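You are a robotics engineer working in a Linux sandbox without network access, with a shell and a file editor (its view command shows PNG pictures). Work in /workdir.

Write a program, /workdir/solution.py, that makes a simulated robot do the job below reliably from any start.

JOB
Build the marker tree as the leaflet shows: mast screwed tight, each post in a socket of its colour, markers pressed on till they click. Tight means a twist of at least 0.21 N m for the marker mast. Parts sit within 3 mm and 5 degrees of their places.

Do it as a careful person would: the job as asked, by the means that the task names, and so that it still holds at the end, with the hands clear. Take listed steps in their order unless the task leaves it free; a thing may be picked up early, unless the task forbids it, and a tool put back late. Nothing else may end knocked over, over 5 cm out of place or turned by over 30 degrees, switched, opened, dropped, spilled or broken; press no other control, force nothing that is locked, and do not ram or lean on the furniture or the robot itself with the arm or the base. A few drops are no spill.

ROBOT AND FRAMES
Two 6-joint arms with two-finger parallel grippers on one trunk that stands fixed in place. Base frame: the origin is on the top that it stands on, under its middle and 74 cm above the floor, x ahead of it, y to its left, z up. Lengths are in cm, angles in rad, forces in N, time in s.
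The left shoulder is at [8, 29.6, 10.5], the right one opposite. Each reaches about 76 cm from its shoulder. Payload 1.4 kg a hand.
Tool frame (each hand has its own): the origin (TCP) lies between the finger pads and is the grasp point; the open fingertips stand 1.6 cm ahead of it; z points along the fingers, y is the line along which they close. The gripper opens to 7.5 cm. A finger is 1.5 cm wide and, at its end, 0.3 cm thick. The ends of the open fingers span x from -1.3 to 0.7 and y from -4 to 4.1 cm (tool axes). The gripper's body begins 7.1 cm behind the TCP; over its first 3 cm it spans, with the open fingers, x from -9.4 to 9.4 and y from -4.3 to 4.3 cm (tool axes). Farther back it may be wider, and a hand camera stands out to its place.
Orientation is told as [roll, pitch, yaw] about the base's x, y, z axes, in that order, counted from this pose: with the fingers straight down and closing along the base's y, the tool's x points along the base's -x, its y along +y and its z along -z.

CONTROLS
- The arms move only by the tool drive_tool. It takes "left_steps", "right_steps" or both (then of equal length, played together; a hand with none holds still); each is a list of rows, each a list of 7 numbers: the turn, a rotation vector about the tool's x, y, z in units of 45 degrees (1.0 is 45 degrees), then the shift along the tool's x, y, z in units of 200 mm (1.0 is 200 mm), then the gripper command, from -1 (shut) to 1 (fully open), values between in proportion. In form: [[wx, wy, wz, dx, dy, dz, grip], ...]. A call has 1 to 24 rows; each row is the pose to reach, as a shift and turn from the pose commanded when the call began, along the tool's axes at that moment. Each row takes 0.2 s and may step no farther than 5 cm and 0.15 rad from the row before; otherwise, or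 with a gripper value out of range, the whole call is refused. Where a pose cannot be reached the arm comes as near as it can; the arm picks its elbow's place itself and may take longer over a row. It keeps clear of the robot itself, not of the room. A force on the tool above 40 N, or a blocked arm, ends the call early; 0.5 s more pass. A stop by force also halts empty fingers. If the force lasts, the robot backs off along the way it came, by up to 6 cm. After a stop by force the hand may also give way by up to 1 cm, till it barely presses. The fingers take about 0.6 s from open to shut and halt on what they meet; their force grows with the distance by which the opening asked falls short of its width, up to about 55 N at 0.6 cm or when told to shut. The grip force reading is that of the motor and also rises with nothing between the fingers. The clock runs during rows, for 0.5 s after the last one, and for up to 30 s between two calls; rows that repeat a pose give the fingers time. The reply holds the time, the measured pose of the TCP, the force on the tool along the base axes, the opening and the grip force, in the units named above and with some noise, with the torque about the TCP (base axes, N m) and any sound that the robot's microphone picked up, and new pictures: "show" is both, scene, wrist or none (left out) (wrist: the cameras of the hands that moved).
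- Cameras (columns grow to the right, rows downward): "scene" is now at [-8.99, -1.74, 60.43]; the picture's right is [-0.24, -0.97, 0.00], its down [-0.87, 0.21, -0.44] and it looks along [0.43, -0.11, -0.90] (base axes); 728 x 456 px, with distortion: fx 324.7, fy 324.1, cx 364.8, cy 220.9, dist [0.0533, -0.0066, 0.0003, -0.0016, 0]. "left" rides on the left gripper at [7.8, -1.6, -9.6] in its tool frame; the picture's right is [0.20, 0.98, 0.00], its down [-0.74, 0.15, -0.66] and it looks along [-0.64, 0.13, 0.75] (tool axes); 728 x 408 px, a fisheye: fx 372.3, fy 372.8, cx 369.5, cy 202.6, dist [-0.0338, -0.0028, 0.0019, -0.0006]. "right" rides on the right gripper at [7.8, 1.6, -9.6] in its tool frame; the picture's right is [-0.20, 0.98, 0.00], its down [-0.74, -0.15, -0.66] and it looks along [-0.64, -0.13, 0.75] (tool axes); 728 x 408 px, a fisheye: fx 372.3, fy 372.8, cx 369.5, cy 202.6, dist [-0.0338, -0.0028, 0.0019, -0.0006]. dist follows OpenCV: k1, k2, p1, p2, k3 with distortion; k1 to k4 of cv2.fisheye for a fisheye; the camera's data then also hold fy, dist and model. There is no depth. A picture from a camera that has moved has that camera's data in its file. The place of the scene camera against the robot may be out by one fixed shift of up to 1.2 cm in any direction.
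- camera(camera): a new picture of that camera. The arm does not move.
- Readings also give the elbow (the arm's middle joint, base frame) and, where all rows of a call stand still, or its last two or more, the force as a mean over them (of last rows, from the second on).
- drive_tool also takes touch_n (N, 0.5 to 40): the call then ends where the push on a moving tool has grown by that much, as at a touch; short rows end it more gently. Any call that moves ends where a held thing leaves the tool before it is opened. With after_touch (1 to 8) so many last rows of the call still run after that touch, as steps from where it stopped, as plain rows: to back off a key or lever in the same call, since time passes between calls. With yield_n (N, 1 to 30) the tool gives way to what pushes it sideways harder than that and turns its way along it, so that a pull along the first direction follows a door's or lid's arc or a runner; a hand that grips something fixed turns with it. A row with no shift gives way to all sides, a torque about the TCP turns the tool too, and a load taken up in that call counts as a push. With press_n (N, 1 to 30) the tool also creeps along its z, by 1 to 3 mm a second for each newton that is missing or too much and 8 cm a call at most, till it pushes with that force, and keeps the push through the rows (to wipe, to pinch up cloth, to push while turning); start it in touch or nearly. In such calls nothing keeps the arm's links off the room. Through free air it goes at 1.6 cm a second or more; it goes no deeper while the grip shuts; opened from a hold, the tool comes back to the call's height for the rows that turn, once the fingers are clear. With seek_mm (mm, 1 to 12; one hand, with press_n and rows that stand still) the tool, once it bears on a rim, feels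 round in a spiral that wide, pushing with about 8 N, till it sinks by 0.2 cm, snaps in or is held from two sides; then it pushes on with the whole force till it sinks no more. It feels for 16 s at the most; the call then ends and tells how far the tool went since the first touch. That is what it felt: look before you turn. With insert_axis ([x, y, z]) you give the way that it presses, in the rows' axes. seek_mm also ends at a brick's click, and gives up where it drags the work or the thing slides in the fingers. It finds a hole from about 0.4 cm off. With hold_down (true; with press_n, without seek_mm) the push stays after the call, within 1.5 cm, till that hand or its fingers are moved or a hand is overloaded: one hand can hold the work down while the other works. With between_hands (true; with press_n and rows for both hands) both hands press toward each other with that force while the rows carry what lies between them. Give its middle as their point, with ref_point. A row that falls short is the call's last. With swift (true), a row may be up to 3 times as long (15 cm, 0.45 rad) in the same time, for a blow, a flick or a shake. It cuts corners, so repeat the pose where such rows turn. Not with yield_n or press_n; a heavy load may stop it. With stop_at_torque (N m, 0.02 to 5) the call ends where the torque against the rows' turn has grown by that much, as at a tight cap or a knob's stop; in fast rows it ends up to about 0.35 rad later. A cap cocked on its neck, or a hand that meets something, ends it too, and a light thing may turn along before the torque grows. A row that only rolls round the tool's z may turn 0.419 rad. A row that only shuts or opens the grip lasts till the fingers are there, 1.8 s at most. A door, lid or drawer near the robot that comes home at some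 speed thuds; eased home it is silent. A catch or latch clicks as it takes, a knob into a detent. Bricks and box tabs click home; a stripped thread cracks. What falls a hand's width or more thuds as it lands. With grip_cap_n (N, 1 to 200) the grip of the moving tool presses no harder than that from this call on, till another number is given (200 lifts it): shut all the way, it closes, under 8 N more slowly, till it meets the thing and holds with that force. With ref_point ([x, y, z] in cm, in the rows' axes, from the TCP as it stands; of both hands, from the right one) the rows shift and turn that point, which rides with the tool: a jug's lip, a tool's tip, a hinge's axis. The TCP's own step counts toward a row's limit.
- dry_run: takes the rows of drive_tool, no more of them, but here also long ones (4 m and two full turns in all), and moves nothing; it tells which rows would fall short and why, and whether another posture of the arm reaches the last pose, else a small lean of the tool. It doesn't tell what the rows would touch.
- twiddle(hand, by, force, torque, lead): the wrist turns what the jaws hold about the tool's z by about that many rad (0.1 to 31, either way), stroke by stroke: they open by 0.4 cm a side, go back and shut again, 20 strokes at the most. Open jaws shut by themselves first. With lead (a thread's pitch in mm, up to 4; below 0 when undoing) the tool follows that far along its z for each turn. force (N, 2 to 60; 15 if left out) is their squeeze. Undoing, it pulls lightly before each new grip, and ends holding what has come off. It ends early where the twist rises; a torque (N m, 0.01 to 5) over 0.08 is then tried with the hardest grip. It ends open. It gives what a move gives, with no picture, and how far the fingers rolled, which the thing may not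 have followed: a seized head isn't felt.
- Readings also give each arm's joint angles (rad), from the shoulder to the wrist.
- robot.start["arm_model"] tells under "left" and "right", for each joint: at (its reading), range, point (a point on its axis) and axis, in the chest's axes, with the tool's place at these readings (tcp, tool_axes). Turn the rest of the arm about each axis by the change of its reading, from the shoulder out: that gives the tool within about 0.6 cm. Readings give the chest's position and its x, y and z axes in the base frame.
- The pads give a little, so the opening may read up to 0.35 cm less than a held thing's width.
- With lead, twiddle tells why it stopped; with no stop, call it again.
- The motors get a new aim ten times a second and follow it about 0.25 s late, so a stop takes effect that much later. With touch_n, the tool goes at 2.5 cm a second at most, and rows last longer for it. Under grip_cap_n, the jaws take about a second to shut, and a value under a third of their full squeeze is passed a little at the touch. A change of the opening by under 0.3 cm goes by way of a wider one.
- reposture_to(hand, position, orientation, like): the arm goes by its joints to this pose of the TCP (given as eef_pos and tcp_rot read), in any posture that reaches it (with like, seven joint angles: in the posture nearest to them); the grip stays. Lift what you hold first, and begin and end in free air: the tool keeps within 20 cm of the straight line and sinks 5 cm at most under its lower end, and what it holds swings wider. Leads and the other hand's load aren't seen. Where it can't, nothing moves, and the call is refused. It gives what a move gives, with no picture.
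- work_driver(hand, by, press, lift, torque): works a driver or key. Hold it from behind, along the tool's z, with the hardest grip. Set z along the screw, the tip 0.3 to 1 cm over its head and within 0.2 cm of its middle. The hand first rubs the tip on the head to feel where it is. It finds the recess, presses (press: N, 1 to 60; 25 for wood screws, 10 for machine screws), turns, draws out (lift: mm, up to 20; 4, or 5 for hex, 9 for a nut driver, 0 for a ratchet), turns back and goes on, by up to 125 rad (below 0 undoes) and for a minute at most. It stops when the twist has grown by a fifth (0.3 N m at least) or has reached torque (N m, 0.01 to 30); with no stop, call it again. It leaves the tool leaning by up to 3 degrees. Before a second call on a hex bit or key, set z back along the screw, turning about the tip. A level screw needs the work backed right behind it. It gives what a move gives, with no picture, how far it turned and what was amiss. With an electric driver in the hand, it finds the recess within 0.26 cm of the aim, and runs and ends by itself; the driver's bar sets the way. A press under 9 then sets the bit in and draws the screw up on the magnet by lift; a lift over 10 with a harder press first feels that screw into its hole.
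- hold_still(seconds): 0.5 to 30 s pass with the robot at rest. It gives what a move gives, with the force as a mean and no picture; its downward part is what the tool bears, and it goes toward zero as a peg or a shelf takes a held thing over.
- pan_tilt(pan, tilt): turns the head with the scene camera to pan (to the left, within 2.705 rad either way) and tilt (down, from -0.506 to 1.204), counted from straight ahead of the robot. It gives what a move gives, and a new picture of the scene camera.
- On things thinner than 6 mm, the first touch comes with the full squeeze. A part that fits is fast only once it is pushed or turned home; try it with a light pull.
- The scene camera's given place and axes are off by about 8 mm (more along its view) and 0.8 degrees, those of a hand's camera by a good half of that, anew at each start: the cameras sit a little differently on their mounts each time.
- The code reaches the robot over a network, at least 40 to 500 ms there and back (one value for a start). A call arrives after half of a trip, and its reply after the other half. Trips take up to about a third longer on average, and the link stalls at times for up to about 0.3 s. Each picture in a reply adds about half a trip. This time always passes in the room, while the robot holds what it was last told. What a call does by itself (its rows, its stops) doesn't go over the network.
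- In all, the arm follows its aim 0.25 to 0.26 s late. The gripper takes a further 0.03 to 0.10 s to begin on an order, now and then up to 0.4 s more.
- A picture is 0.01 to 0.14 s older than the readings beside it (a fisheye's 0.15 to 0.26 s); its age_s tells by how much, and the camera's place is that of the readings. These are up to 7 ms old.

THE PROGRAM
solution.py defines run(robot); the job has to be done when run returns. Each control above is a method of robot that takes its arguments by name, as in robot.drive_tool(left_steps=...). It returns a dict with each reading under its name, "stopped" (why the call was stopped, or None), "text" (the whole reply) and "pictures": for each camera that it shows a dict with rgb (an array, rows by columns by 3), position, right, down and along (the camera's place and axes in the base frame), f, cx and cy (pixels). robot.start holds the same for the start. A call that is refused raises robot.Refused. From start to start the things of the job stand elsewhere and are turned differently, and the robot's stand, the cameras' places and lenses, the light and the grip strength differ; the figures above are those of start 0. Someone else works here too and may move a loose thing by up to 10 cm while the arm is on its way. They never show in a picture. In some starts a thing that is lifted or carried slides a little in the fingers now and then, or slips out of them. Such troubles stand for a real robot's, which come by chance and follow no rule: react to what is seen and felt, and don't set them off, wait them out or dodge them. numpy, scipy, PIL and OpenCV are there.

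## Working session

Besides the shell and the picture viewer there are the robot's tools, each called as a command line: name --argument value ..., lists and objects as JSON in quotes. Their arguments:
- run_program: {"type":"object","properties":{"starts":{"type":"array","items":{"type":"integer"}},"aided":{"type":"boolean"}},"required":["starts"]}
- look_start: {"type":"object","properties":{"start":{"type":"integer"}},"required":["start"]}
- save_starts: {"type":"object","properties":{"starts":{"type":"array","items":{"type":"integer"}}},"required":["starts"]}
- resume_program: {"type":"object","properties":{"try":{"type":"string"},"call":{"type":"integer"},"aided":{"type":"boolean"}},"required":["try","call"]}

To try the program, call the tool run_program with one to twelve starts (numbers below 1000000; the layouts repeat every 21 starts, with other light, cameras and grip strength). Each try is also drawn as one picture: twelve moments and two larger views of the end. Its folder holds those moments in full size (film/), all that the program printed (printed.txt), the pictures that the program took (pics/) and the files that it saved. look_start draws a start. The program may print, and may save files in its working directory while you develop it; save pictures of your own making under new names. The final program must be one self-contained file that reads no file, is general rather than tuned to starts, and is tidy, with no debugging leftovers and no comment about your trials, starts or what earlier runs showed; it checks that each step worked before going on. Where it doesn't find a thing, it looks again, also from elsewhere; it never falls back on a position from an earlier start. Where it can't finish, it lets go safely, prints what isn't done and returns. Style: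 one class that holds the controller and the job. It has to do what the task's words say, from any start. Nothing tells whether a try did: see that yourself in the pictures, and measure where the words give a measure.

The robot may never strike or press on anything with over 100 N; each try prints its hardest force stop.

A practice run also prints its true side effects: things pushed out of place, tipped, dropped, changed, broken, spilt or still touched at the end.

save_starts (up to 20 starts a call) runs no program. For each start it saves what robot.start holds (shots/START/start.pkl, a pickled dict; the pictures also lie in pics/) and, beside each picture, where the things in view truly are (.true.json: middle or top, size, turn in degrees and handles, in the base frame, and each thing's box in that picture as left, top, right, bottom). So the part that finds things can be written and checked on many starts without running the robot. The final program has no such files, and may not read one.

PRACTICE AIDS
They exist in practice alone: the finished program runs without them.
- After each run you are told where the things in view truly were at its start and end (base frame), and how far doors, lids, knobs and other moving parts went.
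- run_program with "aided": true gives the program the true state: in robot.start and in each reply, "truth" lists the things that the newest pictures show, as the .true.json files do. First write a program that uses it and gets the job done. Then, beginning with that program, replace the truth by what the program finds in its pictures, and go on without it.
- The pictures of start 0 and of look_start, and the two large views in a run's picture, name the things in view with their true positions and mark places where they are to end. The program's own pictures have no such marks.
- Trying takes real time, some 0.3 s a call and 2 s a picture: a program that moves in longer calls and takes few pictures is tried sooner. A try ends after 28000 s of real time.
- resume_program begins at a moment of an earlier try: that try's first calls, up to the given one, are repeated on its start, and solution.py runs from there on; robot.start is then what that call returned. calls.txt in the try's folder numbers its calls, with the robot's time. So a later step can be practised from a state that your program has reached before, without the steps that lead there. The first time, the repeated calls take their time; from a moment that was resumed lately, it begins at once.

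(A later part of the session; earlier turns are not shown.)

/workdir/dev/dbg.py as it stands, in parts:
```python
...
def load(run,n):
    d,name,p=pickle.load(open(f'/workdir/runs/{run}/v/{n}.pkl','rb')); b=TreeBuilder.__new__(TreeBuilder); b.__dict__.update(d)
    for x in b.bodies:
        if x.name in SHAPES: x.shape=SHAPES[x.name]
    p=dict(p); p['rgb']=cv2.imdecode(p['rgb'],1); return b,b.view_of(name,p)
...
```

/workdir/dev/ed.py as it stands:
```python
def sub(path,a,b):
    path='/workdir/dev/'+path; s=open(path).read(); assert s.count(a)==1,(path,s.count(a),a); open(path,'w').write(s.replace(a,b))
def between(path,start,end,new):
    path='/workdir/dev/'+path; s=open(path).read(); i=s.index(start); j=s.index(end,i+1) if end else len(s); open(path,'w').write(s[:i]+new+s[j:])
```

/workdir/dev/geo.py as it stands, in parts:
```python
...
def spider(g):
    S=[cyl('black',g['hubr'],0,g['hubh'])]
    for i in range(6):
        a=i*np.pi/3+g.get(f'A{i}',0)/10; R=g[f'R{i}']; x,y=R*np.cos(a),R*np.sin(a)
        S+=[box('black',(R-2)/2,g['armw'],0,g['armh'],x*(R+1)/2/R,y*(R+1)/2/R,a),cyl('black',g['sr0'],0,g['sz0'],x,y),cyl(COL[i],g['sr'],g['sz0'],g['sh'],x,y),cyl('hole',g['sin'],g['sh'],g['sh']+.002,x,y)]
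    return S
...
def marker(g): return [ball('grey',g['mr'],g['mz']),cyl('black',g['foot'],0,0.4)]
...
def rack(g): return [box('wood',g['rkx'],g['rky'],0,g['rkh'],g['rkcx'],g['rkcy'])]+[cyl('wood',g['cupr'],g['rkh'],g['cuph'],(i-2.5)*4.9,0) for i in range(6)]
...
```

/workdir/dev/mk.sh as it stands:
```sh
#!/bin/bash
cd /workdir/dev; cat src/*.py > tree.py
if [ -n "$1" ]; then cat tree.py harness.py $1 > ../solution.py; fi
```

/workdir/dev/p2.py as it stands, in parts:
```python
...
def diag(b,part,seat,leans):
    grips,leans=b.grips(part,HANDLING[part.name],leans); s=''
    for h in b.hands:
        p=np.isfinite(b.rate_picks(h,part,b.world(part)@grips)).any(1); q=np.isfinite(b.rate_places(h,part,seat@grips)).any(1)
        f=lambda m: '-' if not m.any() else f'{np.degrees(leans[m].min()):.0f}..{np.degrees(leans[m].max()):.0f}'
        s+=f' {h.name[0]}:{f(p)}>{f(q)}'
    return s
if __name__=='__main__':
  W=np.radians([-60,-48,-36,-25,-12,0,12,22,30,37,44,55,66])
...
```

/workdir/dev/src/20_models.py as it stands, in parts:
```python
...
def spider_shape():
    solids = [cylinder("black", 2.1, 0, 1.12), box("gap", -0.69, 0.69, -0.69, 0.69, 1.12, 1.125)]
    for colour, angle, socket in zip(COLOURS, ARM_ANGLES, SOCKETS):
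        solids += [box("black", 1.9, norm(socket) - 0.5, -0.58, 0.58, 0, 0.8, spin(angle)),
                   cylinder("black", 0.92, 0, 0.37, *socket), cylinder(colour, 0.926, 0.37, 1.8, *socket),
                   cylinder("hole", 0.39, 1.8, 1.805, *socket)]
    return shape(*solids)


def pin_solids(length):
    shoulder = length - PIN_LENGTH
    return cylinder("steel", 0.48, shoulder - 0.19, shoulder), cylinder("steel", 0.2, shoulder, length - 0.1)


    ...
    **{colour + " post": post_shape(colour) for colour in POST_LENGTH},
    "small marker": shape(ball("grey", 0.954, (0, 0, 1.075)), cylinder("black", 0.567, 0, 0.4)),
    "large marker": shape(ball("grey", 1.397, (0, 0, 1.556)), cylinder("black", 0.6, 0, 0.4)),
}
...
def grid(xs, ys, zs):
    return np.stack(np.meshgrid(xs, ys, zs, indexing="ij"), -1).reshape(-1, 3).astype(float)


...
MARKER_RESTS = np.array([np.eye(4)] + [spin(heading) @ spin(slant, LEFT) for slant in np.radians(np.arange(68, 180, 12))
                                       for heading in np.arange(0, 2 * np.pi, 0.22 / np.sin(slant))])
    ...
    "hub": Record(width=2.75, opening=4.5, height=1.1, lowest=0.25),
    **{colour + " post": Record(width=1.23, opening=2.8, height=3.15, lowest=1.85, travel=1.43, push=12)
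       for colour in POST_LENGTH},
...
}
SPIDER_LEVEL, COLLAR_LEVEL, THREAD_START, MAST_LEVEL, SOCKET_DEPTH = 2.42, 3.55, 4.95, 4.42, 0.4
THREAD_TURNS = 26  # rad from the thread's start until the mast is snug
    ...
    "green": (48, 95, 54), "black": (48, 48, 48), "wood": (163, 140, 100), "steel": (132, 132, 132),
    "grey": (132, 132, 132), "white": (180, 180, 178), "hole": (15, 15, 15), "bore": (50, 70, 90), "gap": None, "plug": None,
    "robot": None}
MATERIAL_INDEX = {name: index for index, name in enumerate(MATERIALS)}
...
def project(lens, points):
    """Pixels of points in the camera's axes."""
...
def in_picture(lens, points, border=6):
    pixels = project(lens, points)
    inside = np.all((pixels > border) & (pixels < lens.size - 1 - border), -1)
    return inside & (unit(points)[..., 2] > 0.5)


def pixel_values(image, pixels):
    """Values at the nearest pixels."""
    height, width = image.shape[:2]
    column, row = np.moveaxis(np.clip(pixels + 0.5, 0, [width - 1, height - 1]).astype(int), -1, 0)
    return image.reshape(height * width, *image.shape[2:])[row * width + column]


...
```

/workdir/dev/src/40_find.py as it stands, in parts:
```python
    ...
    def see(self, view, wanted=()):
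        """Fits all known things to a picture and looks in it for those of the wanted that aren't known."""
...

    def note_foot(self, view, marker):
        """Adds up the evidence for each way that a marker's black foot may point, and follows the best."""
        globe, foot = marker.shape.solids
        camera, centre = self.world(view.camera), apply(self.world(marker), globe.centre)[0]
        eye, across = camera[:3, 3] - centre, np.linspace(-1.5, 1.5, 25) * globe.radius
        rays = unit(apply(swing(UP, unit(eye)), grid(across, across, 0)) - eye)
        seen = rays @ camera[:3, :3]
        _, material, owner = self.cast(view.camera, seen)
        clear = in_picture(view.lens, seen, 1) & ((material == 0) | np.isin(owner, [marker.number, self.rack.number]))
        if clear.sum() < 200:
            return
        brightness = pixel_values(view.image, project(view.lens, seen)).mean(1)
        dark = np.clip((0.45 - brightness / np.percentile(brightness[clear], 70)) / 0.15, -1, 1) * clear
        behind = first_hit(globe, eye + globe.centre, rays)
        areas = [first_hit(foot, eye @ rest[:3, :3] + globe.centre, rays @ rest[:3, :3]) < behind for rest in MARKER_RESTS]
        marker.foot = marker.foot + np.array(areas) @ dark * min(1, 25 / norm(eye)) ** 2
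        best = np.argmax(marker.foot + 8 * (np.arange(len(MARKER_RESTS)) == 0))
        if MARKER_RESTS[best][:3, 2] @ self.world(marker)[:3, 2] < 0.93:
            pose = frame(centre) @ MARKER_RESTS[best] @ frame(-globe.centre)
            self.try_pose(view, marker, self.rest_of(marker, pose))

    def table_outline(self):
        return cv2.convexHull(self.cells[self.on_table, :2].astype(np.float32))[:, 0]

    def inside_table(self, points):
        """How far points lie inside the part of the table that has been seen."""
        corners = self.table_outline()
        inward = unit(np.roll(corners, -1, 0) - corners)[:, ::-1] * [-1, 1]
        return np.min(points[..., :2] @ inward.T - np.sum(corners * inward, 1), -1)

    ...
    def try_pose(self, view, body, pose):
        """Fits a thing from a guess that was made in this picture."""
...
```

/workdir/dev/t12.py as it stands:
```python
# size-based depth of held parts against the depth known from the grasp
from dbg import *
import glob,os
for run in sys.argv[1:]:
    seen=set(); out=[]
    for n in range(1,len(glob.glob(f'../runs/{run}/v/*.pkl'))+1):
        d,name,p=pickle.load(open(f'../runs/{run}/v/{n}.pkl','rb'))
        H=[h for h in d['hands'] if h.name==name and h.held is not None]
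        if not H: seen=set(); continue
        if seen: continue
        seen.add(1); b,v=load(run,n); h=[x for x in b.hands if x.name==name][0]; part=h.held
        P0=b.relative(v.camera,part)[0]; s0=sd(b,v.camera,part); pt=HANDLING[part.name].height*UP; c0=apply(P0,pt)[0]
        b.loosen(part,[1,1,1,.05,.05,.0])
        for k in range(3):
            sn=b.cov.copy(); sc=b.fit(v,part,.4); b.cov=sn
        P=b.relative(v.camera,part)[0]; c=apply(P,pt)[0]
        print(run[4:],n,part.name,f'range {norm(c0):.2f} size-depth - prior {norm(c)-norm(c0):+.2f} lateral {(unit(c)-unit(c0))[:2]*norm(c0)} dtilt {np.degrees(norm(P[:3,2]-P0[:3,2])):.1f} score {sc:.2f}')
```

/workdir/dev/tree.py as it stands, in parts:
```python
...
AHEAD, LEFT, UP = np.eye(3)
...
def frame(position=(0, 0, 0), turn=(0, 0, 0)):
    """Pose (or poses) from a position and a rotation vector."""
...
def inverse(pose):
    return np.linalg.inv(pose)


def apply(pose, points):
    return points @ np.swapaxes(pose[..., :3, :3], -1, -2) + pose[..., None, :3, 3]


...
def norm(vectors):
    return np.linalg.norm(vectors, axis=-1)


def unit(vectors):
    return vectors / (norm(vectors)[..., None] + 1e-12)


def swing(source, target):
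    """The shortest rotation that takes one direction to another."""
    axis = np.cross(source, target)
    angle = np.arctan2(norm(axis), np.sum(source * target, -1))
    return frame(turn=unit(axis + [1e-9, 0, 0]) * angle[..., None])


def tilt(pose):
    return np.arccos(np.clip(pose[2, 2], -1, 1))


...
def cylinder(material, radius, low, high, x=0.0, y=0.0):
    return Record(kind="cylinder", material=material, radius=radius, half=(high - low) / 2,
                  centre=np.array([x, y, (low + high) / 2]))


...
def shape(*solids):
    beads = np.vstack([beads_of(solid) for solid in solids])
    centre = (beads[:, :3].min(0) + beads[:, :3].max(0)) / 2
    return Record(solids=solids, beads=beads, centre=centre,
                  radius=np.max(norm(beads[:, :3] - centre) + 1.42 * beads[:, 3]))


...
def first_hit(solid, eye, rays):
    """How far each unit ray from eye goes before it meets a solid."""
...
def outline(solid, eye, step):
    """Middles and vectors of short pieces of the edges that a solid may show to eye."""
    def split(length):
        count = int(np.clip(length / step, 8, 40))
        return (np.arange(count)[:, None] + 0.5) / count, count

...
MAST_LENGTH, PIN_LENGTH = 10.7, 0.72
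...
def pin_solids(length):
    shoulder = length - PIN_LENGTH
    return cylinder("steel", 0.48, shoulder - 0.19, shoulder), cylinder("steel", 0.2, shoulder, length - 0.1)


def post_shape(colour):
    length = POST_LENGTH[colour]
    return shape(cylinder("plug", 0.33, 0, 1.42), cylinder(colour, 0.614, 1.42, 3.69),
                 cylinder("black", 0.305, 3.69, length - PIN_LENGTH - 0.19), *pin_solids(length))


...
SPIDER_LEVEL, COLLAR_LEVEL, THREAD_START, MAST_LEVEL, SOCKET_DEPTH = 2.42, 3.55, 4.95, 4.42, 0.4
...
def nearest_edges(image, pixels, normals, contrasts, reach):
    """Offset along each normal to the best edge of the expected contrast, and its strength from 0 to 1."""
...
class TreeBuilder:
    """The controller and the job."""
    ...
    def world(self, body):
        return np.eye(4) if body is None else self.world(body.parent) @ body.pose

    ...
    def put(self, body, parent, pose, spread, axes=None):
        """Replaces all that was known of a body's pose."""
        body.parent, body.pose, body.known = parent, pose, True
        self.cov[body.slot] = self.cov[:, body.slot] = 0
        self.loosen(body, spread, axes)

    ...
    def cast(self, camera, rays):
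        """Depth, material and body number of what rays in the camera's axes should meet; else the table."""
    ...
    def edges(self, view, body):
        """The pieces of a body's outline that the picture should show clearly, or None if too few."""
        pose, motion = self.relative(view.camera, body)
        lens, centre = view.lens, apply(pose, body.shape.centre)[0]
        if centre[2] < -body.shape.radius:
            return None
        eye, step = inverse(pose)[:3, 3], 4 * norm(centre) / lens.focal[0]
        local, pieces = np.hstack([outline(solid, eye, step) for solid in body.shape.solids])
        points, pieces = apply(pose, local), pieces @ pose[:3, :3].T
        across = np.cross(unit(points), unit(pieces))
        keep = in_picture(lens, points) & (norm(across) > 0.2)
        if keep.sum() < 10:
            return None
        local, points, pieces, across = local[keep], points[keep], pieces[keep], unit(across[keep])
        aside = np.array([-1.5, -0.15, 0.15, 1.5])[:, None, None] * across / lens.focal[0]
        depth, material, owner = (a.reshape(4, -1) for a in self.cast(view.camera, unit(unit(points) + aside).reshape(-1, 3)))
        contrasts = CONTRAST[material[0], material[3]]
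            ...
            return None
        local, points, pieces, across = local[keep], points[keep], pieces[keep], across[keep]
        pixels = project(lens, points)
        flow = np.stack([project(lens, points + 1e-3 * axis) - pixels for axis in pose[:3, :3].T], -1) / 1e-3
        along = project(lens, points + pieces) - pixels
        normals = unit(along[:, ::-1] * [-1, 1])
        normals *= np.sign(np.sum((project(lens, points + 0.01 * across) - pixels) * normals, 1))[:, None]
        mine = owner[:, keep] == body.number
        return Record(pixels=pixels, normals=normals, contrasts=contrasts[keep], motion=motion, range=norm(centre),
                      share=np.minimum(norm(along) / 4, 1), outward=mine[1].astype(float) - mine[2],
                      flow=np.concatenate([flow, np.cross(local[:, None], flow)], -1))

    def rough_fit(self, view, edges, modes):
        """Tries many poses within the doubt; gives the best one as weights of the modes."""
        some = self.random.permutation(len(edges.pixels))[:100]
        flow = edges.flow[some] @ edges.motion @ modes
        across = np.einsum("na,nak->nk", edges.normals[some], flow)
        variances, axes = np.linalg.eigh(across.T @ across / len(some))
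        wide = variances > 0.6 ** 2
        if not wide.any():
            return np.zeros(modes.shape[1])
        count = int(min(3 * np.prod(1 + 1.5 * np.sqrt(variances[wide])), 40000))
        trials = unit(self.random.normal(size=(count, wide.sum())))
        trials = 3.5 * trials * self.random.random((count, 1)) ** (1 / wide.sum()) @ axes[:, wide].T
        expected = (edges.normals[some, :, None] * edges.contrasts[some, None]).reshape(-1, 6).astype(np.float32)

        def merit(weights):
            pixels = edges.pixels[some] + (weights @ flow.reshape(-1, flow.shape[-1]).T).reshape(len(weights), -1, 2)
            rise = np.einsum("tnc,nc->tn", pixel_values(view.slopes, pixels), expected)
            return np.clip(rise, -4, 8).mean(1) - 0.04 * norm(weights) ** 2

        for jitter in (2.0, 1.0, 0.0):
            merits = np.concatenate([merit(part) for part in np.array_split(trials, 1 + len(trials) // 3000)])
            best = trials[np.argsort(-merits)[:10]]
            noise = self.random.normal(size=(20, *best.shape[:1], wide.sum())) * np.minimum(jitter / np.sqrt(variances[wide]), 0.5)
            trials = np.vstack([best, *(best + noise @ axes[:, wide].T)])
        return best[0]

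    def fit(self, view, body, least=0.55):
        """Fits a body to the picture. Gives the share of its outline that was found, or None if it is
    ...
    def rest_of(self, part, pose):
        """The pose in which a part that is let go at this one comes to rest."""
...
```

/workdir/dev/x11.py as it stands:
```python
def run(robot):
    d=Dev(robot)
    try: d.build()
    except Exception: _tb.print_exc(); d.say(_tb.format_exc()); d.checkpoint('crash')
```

```bash
cd /workdir/dev; python - <<'E'
from ed import *
between('src/40_find.py',"    def note_foot(self, view, marker):","    def table_outline",'''    def note_foot(self, view, marker):
        """Adds up the evidence for each way that a marker's black foot may point, and follows the best.
        Black doesn't count where the ball's own shade may cause it, so only a lifted marker proves upright."""
        globe, foot = marker.shape.solids
        camera, centre = self.world(view.camera), apply(self.world(marker), globe.centre)[0]
        eye, across = camera[:3, 3] - centre, np.linspace(-1.5, 1.5, 25) * globe.radius
        rays = unit(apply(swing(UP, unit(eye)), grid(across, across, 0)) - eye)
        seen, lifted = rays @ camera[:3, :3], marker.parent is not None
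        _, material, owner = self.cast(view.camera, seen)
        clear = in_picture(view.lens, seen, 1) & ((material == 0) | np.isin(owner, [marker.number, self.rack.number]))
        if clear.sum() < 200:
            return
        behind = first_hit(globe, eye + globe.centre, rays)
        beneath = norm((eye - rays * (globe.radius + eye[2]) / rays[:, 2:])[:, :2]) < 1.3 * globe.radius * (not lifted)
        shade = np.where(np.isfinite(behind), eye[2] + rays[:, 2] * behind < 0.45 * globe.radius, beneath)
        brightness = pixel_values(view.image, project(view.lens, seen)).mean(1)
        dark = np.clip((0.5 - brightness / np.percentile(brightness[clear], 70)) / 0.15, -1, 1.0 * ~shade) * clear
        areas = [first_hit(foot, eye @ rest[:3, :3] + globe.centre, rays @ rest[:3, :3]) < behind for rest in MARKER_RESTS]
        areas[0] &= lifted
        marker.foot = marker.foot + np.array(areas) @ dark * min(1, 25 / norm(eye)) ** 2
        best = MARKER_RESTS[np.argmax(marker.foot + 8 * (np.arange(len(MARKER_RESTS)) == 0))]
        if best[:3, 2] @ self.world(marker)[:3, 2] < 0.95:
            pose = frame(centre) @ best @ frame(-globe.centre)
            if lifted:
                marker.pose = inverse(self.world(marker.parent)) @ pose
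            else:
                self.try_pose(view, marker, self.rest_of(marker, pose))

''')
sub('src/20_models.py','cylinder("black", 0.567, 0, 0.4)','cylinder("foot", 0.567, 0, 0.4)')
sub('src/20_models.py','cylinder("black", 0.6, 0, 0.4)','cylinder("foot", 0.6, 0, 0.4)')
sub('src/20_models.py','''"bore": (50, 70, 90), "gap": None, "plug": None,
    "robot": None}''','''"bore": (50, 70, 90),
    "gap": None, "plug": None, "robot": None, "foot": None}''')
E
./mk.sh x11.py
cat > t14.py <<'E'
from dbg import *
import glob
from multiprocessing import Pool
def job(run):
    F={}; out=[]
    for n in range(1,min(len(glob.glob(f'../runs/{run}/v/*.pkl')),137)+1):
        b,v=load(run,n)
        if not hasattr(b,'small'): b.small=b.markers; b.markers=[b.large,*b.small]; b.decoys=[]
        for m in b.markers:
            m.foot=F.get(m.number,np.zeros(len(MARKER_RESTS))); m.fallen=False
            if m.known and m.parent is None and tilt(m.pose)>.5: m.pose=frame(apply(m.pose,m.shape.solids[0].centre)[0]*[1,1,0])
        b.see(v)
        for m in b.markers:
            if m.parent in b.hands and m.parent.camera is v.camera and ('h',m.number) not in F:
                F['h',m.number]=1; f0=m.foot.copy(); b.note_foot(v,m); d=m.foot-f0; out.append(f'lift{m.number}@{n}: up {d[0]:.0f} other {d[1:].max():.0f}')
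            F[m.number]=m.foot
    return run+' '+' '.join(f'{k}:{f[1:].max():.0f}'+(f'({np.degrees(tilt(MARKER_RESTS[1+f[1:].argmax()])):.0f} at {b.world(b.bodies[k])[:2,3].round()})' if f[1:].max()>4 else '') for k,f in F.items() if type(k) is int)+' '+' '.join(out)
runs=['025_start2']+[r.split('/')[-1] for r in sorted(glob.glob('../runs/019_*')+glob.glob('../runs/020_*'))]
for r in Pool(2).imap(job,runs): print(r,flush=True)
E
OMP_NUM_THREADS=1 timeout 560 python t14.py | cut -c1-300
```

```text
025_start2 18:-18 25:-177 26:-36 27:-350 28:-60 29:-129 30:-1 lift25@122: up 0 other 0 lift27@130: up 11 other 1 lift28@136: up 0 other 14
019_start10 18:0 25:-35 26:-8 27:-22 28:-4 29:-13 30:-15 
019_start11 18:-4 25:-14 26:-1 27:-7 28:-1 29:0 30:0 
019_start2 18:-6 25:-6 26:-32 27:-8 28:-30 29:-7 30:0 
019_start3 18:0 25:-22 26:-53 27:-3 28:-19 29:-11 30:0 
019_start4 18:0 25:-27 26:-13 27:-42 28:-12 29:0 30:-27 
019_start5 18:-3 25:-0 26:-1 27:-5 28:0 29:-8 30:0 
019_start6 18:-11 25:-27 26:-6 27:-33 28:-21 29:-8 30:-0 
019_start7 18:0 25:-31 26:-5 27:-7 28:-3 29:-15 30:0 
019_start8 18:0 25:-15 26:-1 27:-3 28:-1 29:-26 30:19(104 at [26. 16.]) 
019_start9 18:0 25:-0 26:-2 27:-5 28:-22 29:-16 30:0 
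020_start0 18:-7 25:-15 26:-33 27:-13 28:-23 29:0 30:-0 
020_start1 18:-1 25:-19 26:-24 27:-6 28:-10 29:0 30:-2 
020_start12 18:0 25:-28 26:-54 27:-31 28:-40 29:-32 30:-61 
020_start13 18:-3 25:-7 26:-9 27:-14 28:-3 29:-0 30:0 
020_start14 18:-4 25:0 26:-0 27:0 28:-2 29:0 30:-10 
020_start15 18:0 25:-17 26:-25 27:-17 28:-29 29:-19 30:0 
020_start16 18:-5 25:-6 26:-20 27:-7 28:-6 29:0 30:-10 
020_start17 18:-8 25:-40 26:-8 27:-3 28:-12 29:3 30:-0 
020_start18 18:0 25:-13 26:-50 27:-16 28:-11 29:0 30:0 
020_start19 18:-0 25:-8 26:-7 27:-22 28:-4 29:0 30:-4 
020_start20 18:0 25:-8 26:-3 27:-22 28:-19 29:-16 30:-18 
```

```bash
cd /workdir/dev; cat > cal2.py <<'E'
# residual regression of the solids' dimensions
from dbg import *
import tree,inspect,textwrap,collections,glob
src=textwrap.dedent(inspect.getsource(TreeBuilder.edges))
src=src.replace("local, pieces = np.hstack([outline(solid, eye, step) for solid in body.shape.solids])","O=[outline(solid, eye, step) for solid in body.shape.solids]; local, pieces = np.hstack(O); local=np.c_[local,np.repeat(np.arange(len(O)),[o.shape[1] for o in O]),abs(unit(pieces)[:,2])]")
src=src.replace("apply(pose, local)","apply(pose, local[:,:3])").replace("np.cross(local[:, None], flow)","np.cross(local[:, None,:3], flow)").replace("return Record(pixels","return Record(local=local,pixels")
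ns=dict(vars(tree)); exec(src,ns); edges=ns['edges']
def rows(b,v,body,key,sd):
    e=edges(b,v,body)
    if e is None or e.range>24: return
    off,st=nearest_edges(v.even,e.pixels,e.normals,e.contrasts,3); slope=np.einsum('na,nak->nk',e.normals,e.flow); cols=collections.defaultdict(lambda:np.zeros(len(off)))
    for i,(x,y,z,k,side) in enumerate(e.local):
        s=body.shape.solids[int(k)]; nm=key(int(k),s)
        if s.kind=='prism' or nm is None: continue
        p=np.array([x,y,z])-s.centre
        cols[nm+'.r'][i]=slope[i,:3]@unit(p*[1,1,s.kind=='ball'])
        if s.kind=='cylinder' and side<.5: cols[nm+('.hi' if p[2]>0 else '.lo')][i]=slope[i,2]
    return dict(cols),slope*sd,off,st*e.share
def job(a):
    run,n=a; b,v=load(run,n)
    if v.camera.name=='scene': return []
    for m in b.markers: m.foot=np.zeros(len(MARKER_RESTS))
    for p in b.posts:
        if p.parent is b.spider: b.put(p,b.spider,p.seat@frame((0,0,SOCKET_DEPTH-p.seat[2,3])),np.zeros(6))
    for body in (v.camera.parent.fingers,b.base,b.rack,b.spider,b.mast,b.collar,*b.markers):
        if body.known and body.parent not in b.hands: b.fit(v,body,.6)
    out=[]
    for p in b.posts:
        key=lambda k,s:(f'post{k}'+(p.name[0] if s.material=='steel' and k>0 and 0 else ''))
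        if p.parent is b.spider and v.scores.get(b.spider.number,0)>.7: out.append(('seat',rows(b,v,p,key,np.array([.03,.03,.015,.01,.01,0]))))
        elif p.parent in b.hands and p.parent.camera is v.camera: out.append(('held',rows(b,v,p,key,np.array([.15,.15,.15,.01,.01,0]))))
    if v.scores.get(b.spider.number,0)>.7: out.append(('spider',rows(b,v,b.spider,lambda k,s:'sp%d'%(k if k<2 else 2+(k-2)%4),np.array([.03,.03,.01,.003,.003,.003]))))
    return [(k,r) for k,r in out if r]
if __name__=='__main__':
    from multiprocessing import Pool
    J=[('025_start2',n) for n in list(range(57,135,2))+list(range(141,224,4))]+[('025_start3',n) for n in range(47,112,2)]+[('025_start4',n) for n in range(50,100,2)]
    D=sum(Pool(2).map(job,J),[])
    for kind in ('seat','held','spider'):
        R=[r for k,r in D if k==kind]; names=sorted({k for r in R for k in r[0]}); x=np.zeros(len(names)); U=[np.zeros(6) for r in R]
        for sc in (2,1,.7,.7,.7):
            H=np.eye(len(names))*1; g=np.zeros(len(names)); 
            for i,(c,N,y,w) in enumerate(R):
                A=np.array([c.get(k,0*y) for k in names]).T; w=w/(1+((y-A@x-N@U[i])/sc)**2)**2/.6**2; K=np.linalg.inv(N.T@(N*w[:,None])+np.eye(6))
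                U[i]=K@N.T@(w*(y-A@x)); B=N.T@(A*w[:,None]); H+=A.T@(A*w[:,None])-B.T@K@B; g+=A.T@(w*y)-B.T@K@N.T@(w*y)
            x=np.linalg.solve(H,g)
        print(kind,len(R),' '.join(f'{k} {a:+.3f}({s*1000:.0f})' for k,a,s in zip(names,x,np.sqrt(np.diag(np.linalg.inv(H)))) if s<.05))
E
python - <<'E'
from ed import *
sub('src/20_models.py','''    return shape(cylinder("plug", 0.33, 0, 1.42), cylinder(colour, 0.614, 1.42, 3.69),
                 cylinder("black", 0.305, 3.69, length - PIN_LENGTH - 0.19), *pin_solids(length))''','''    return shape(cylinder("steel", 0.33, 0, 1.42), cylinder(colour, 0.614, 1.42, 3.57), cylinder(colour, 0.5, 3.57, 3.7),
                 cylinder("black", 0.305, 3.7, length - PIN_LENGTH - 0.19), *pin_solids(length))''')
E
./mk.sh x11.py; time OMP_NUM_THREADS=1 python cal2.py
```

```text
seat 164 post1.hi -0.013(3) post1.r +0.011(1) post2.hi -0.046(8) post2.r +0.024(7) post3.lo +0.062(3) post3.r +0.017(1) post4.hi +0.070(3) post4.lo +0.047(3) post4.r +0.002(1) post5.hi +0.069(4) post5.r -0.012(1)
held 68 post0.lo +0.029(24) post0.r +0.054(2) post1.hi -0.090(21) post1.lo -0.001(23) post1.r +0.009(1) post2.hi -0.014(28) post2.r -0.035(16) post3.hi +0.020(42) post3.lo -0.004(21) post3.r +0.010(1) post4.hi -0.028(20) post4.lo -0.028(20) post4.r -0.015(2) post5.hi -0.009(20) post5.r -0.029(2)
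spider 79 sp0.hi +0.019(7) sp0.lo -0.047(5) sp0.r -0.016(3) sp3.hi -0.015(2) sp3.lo -0.046(2) sp3.r +0.015(1) sp4.hi +0.015(1) sp4.lo -0.020(2) sp4.r +0.004(1) sp5.hi -0.060(2) sp5.r +0.013(1)
real	0m22.592s
user	0m37.909s
sys	0m0.285s
```

```bash
cd /workdir/dev; python - <<'E'
from ed import *
sub('src/20_models.py','''    return shape(cylinder("steel", 0.33, 0, 1.42), cylinder(colour, 0.614, 1.42, 3.57), cylinder(colour, 0.5, 3.57, 3.7),
                 cylinder("black", 0.305, 3.7, length - PIN_LENGTH - 0.19), *pin_solids(length))''','''    return shape(cylinder("steel", 0.38, 0.03, 1.42), cylinder(colour, 0.625, 1.42, 3.48), cylinder(colour, 0.5, 3.48, 3.66),
                 cylinder("black", 0.318, 3.66, length - PIN_LENGTH - 0.21), *pin_solids(length))''')
sub('src/20_models.py','cylinder("steel", 0.48, shoulder - 0.19, shoulder), cylinder("steel", 0.2, shoulder, length - 0.1)','cylinder("steel", 0.48, shoulder - 0.21, shoulder), cylinder("steel", 0.185, shoulder, length - 0.1)')
sub('src/20_models.py','4.95, 4.42, 0.4','4.95, 4.42, 0.48')
sub('src/20_models.py','travel=1.43','travel=1.33')
sub('src/20_models.py','''cylinder("black", 0.92, 0, 0.37, *socket), cylinder(colour, 0.926, 0.37, 1.8, *socket),
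                   cylinder("hole", 0.39, 1.8, 1.805, *socket)]''','''cylinder("black", 0.93, 0, 0.35, *socket), cylinder(colour, 0.93, 0.35, 1.81, *socket),
                   cylinder("hole", 0.4, 1.81, 1.815, *socket)]''')
E
./mk.sh x11.py;  OMP_NUM_THREADS=1 python cal2.py; OMP_NUM_THREADS=1 python t12.py 025_start2 025_start3 025_start4 | grep "post\|marker"
```

```text
seat 165 post1.hi -0.007(4) post1.r +0.000(1) post2.hi -0.080(6) post2.r +0.015(5) post3.lo +0.020(3) post3.r +0.006(1) post4.hi -0.008(3) post4.lo -0.012(3) post4.r +0.002(1) post5.hi -0.002(4) post5.r +0.001(1)
held 68 post0.lo +0.005(24) post0.r +0.008(2) post1.hi -0.016(22) post1.lo +0.005(23) post1.r -0.002(1) post2.hi -0.093(23) post2.r +0.050(9) post3.hi -0.054(30) post3.lo +0.038(21) post3.r -0.003(1) post4.hi -0.027(20) post4.lo -0.012(20) post4.r -0.018(2) post5.hi -0.011(20) post5.r -0.015(2)
spider 79 sp0.hi +0.019(7) sp0.lo -0.048(5) sp0.r -0.016(3) sp3.hi +0.005(2) sp3.lo -0.045(2) sp3.r +0.005(1) sp4.hi +0.005(1) sp4.lo -0.001(2) sp4.r +0.000(1) sp5.hi -0.070(2) sp5.r +0.002(1)
start2 57 red post range 12.53 size-depth - prior +0.00 lateral [0.019 0.049] dtilt 0.4 score 0.74
start2 64 red post range 12.66 size-depth - prior -0.05 lateral [0.015 0.085] dtilt 0.9 score 0.69
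start2 73 yellow post range 12.47 size-depth - prior -0.18 lateral [0.077 0.039] dtilt 1.9 score 0.75
start2 96 yellow post range 12.61 size-depth - prior -0.38 lateral [0.023 0.146] dtilt 4.9 score 0.74
start2 106 blue post range 12.63 size-depth - prior +1.07 lateral [-0.019 -0.208] dtilt 7.1 score 0.82
start2 114 blue post range 12.72 size-depth - prior -0.33 lateral [0.134 0.026] dtilt 3.4 score 0.83
start2 122 small marker range 12.85 size-depth - prior +0.13 lateral [-0.047  0.048] dtilt 0.0 score 0.89
start2 130 small marker range 12.93 size-depth - prior +0.01 lateral [0.058 0.004] dtilt 0.0 score 0.83
start2 136 small marker range 12.93 size-depth - prior +0.20 lateral [ 0.054 -0.002] dtilt 0.0 score 0.95
start2 209 small marker range 12.88 size-depth - prior +0.17 lateral [0.082 0.12 ] dtilt 0.0 score 0.77
start3 47 red post range 12.85 size-depth - prior -0.03 lateral [-0.015  0.009] dtilt 0.8 score 0.81
start3 55 red post range 12.89 size-depth - prior -0.03 lateral [-0.07   0.021] dtilt 1.0 score 0.69
start3 62 yellow post range 12.73 size-depth - prior -0.07 lateral [ 0.021 -0.005] dtilt 0.5 score 0.72
start3 77 yellow post range 12.74 size-depth - prior -0.15 lateral [-0.072  0.009] dtilt 0.7 score 0.71
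start3 87 blue post range 12.15 size-depth - prior -0.14 lateral [-0.033 -0.021] dtilt 2.2 score 0.84
start3 97 blue post range 12.85 size-depth - prior -0.26 lateral [-0.016  0.009] dtilt 2.3 score 0.79
start4 50 red post range 13.32 size-depth - prior -0.16 lateral [0.069 0.02 ] dtilt 0.3 score 0.65
start4 57 red post range 13.27 size-depth - prior +0.08 lateral [-0.036  0.074] dtilt 0.4 score 0.74
start4 67 yellow post range 13.28 size-depth - prior +0.14 lateral [-0.058  0.033] dtilt 0.8 score 0.76
start4 74 yellow post range 13.31 size-depth - prior +0.19 lateral [ 0.009 -0.013] dtilt 1.9 score 0.75
start4 82 blue post range 13.34 size-depth - prior -0.21 lateral [-0.004  0.034] dtilt 1.4 score 0.90
```

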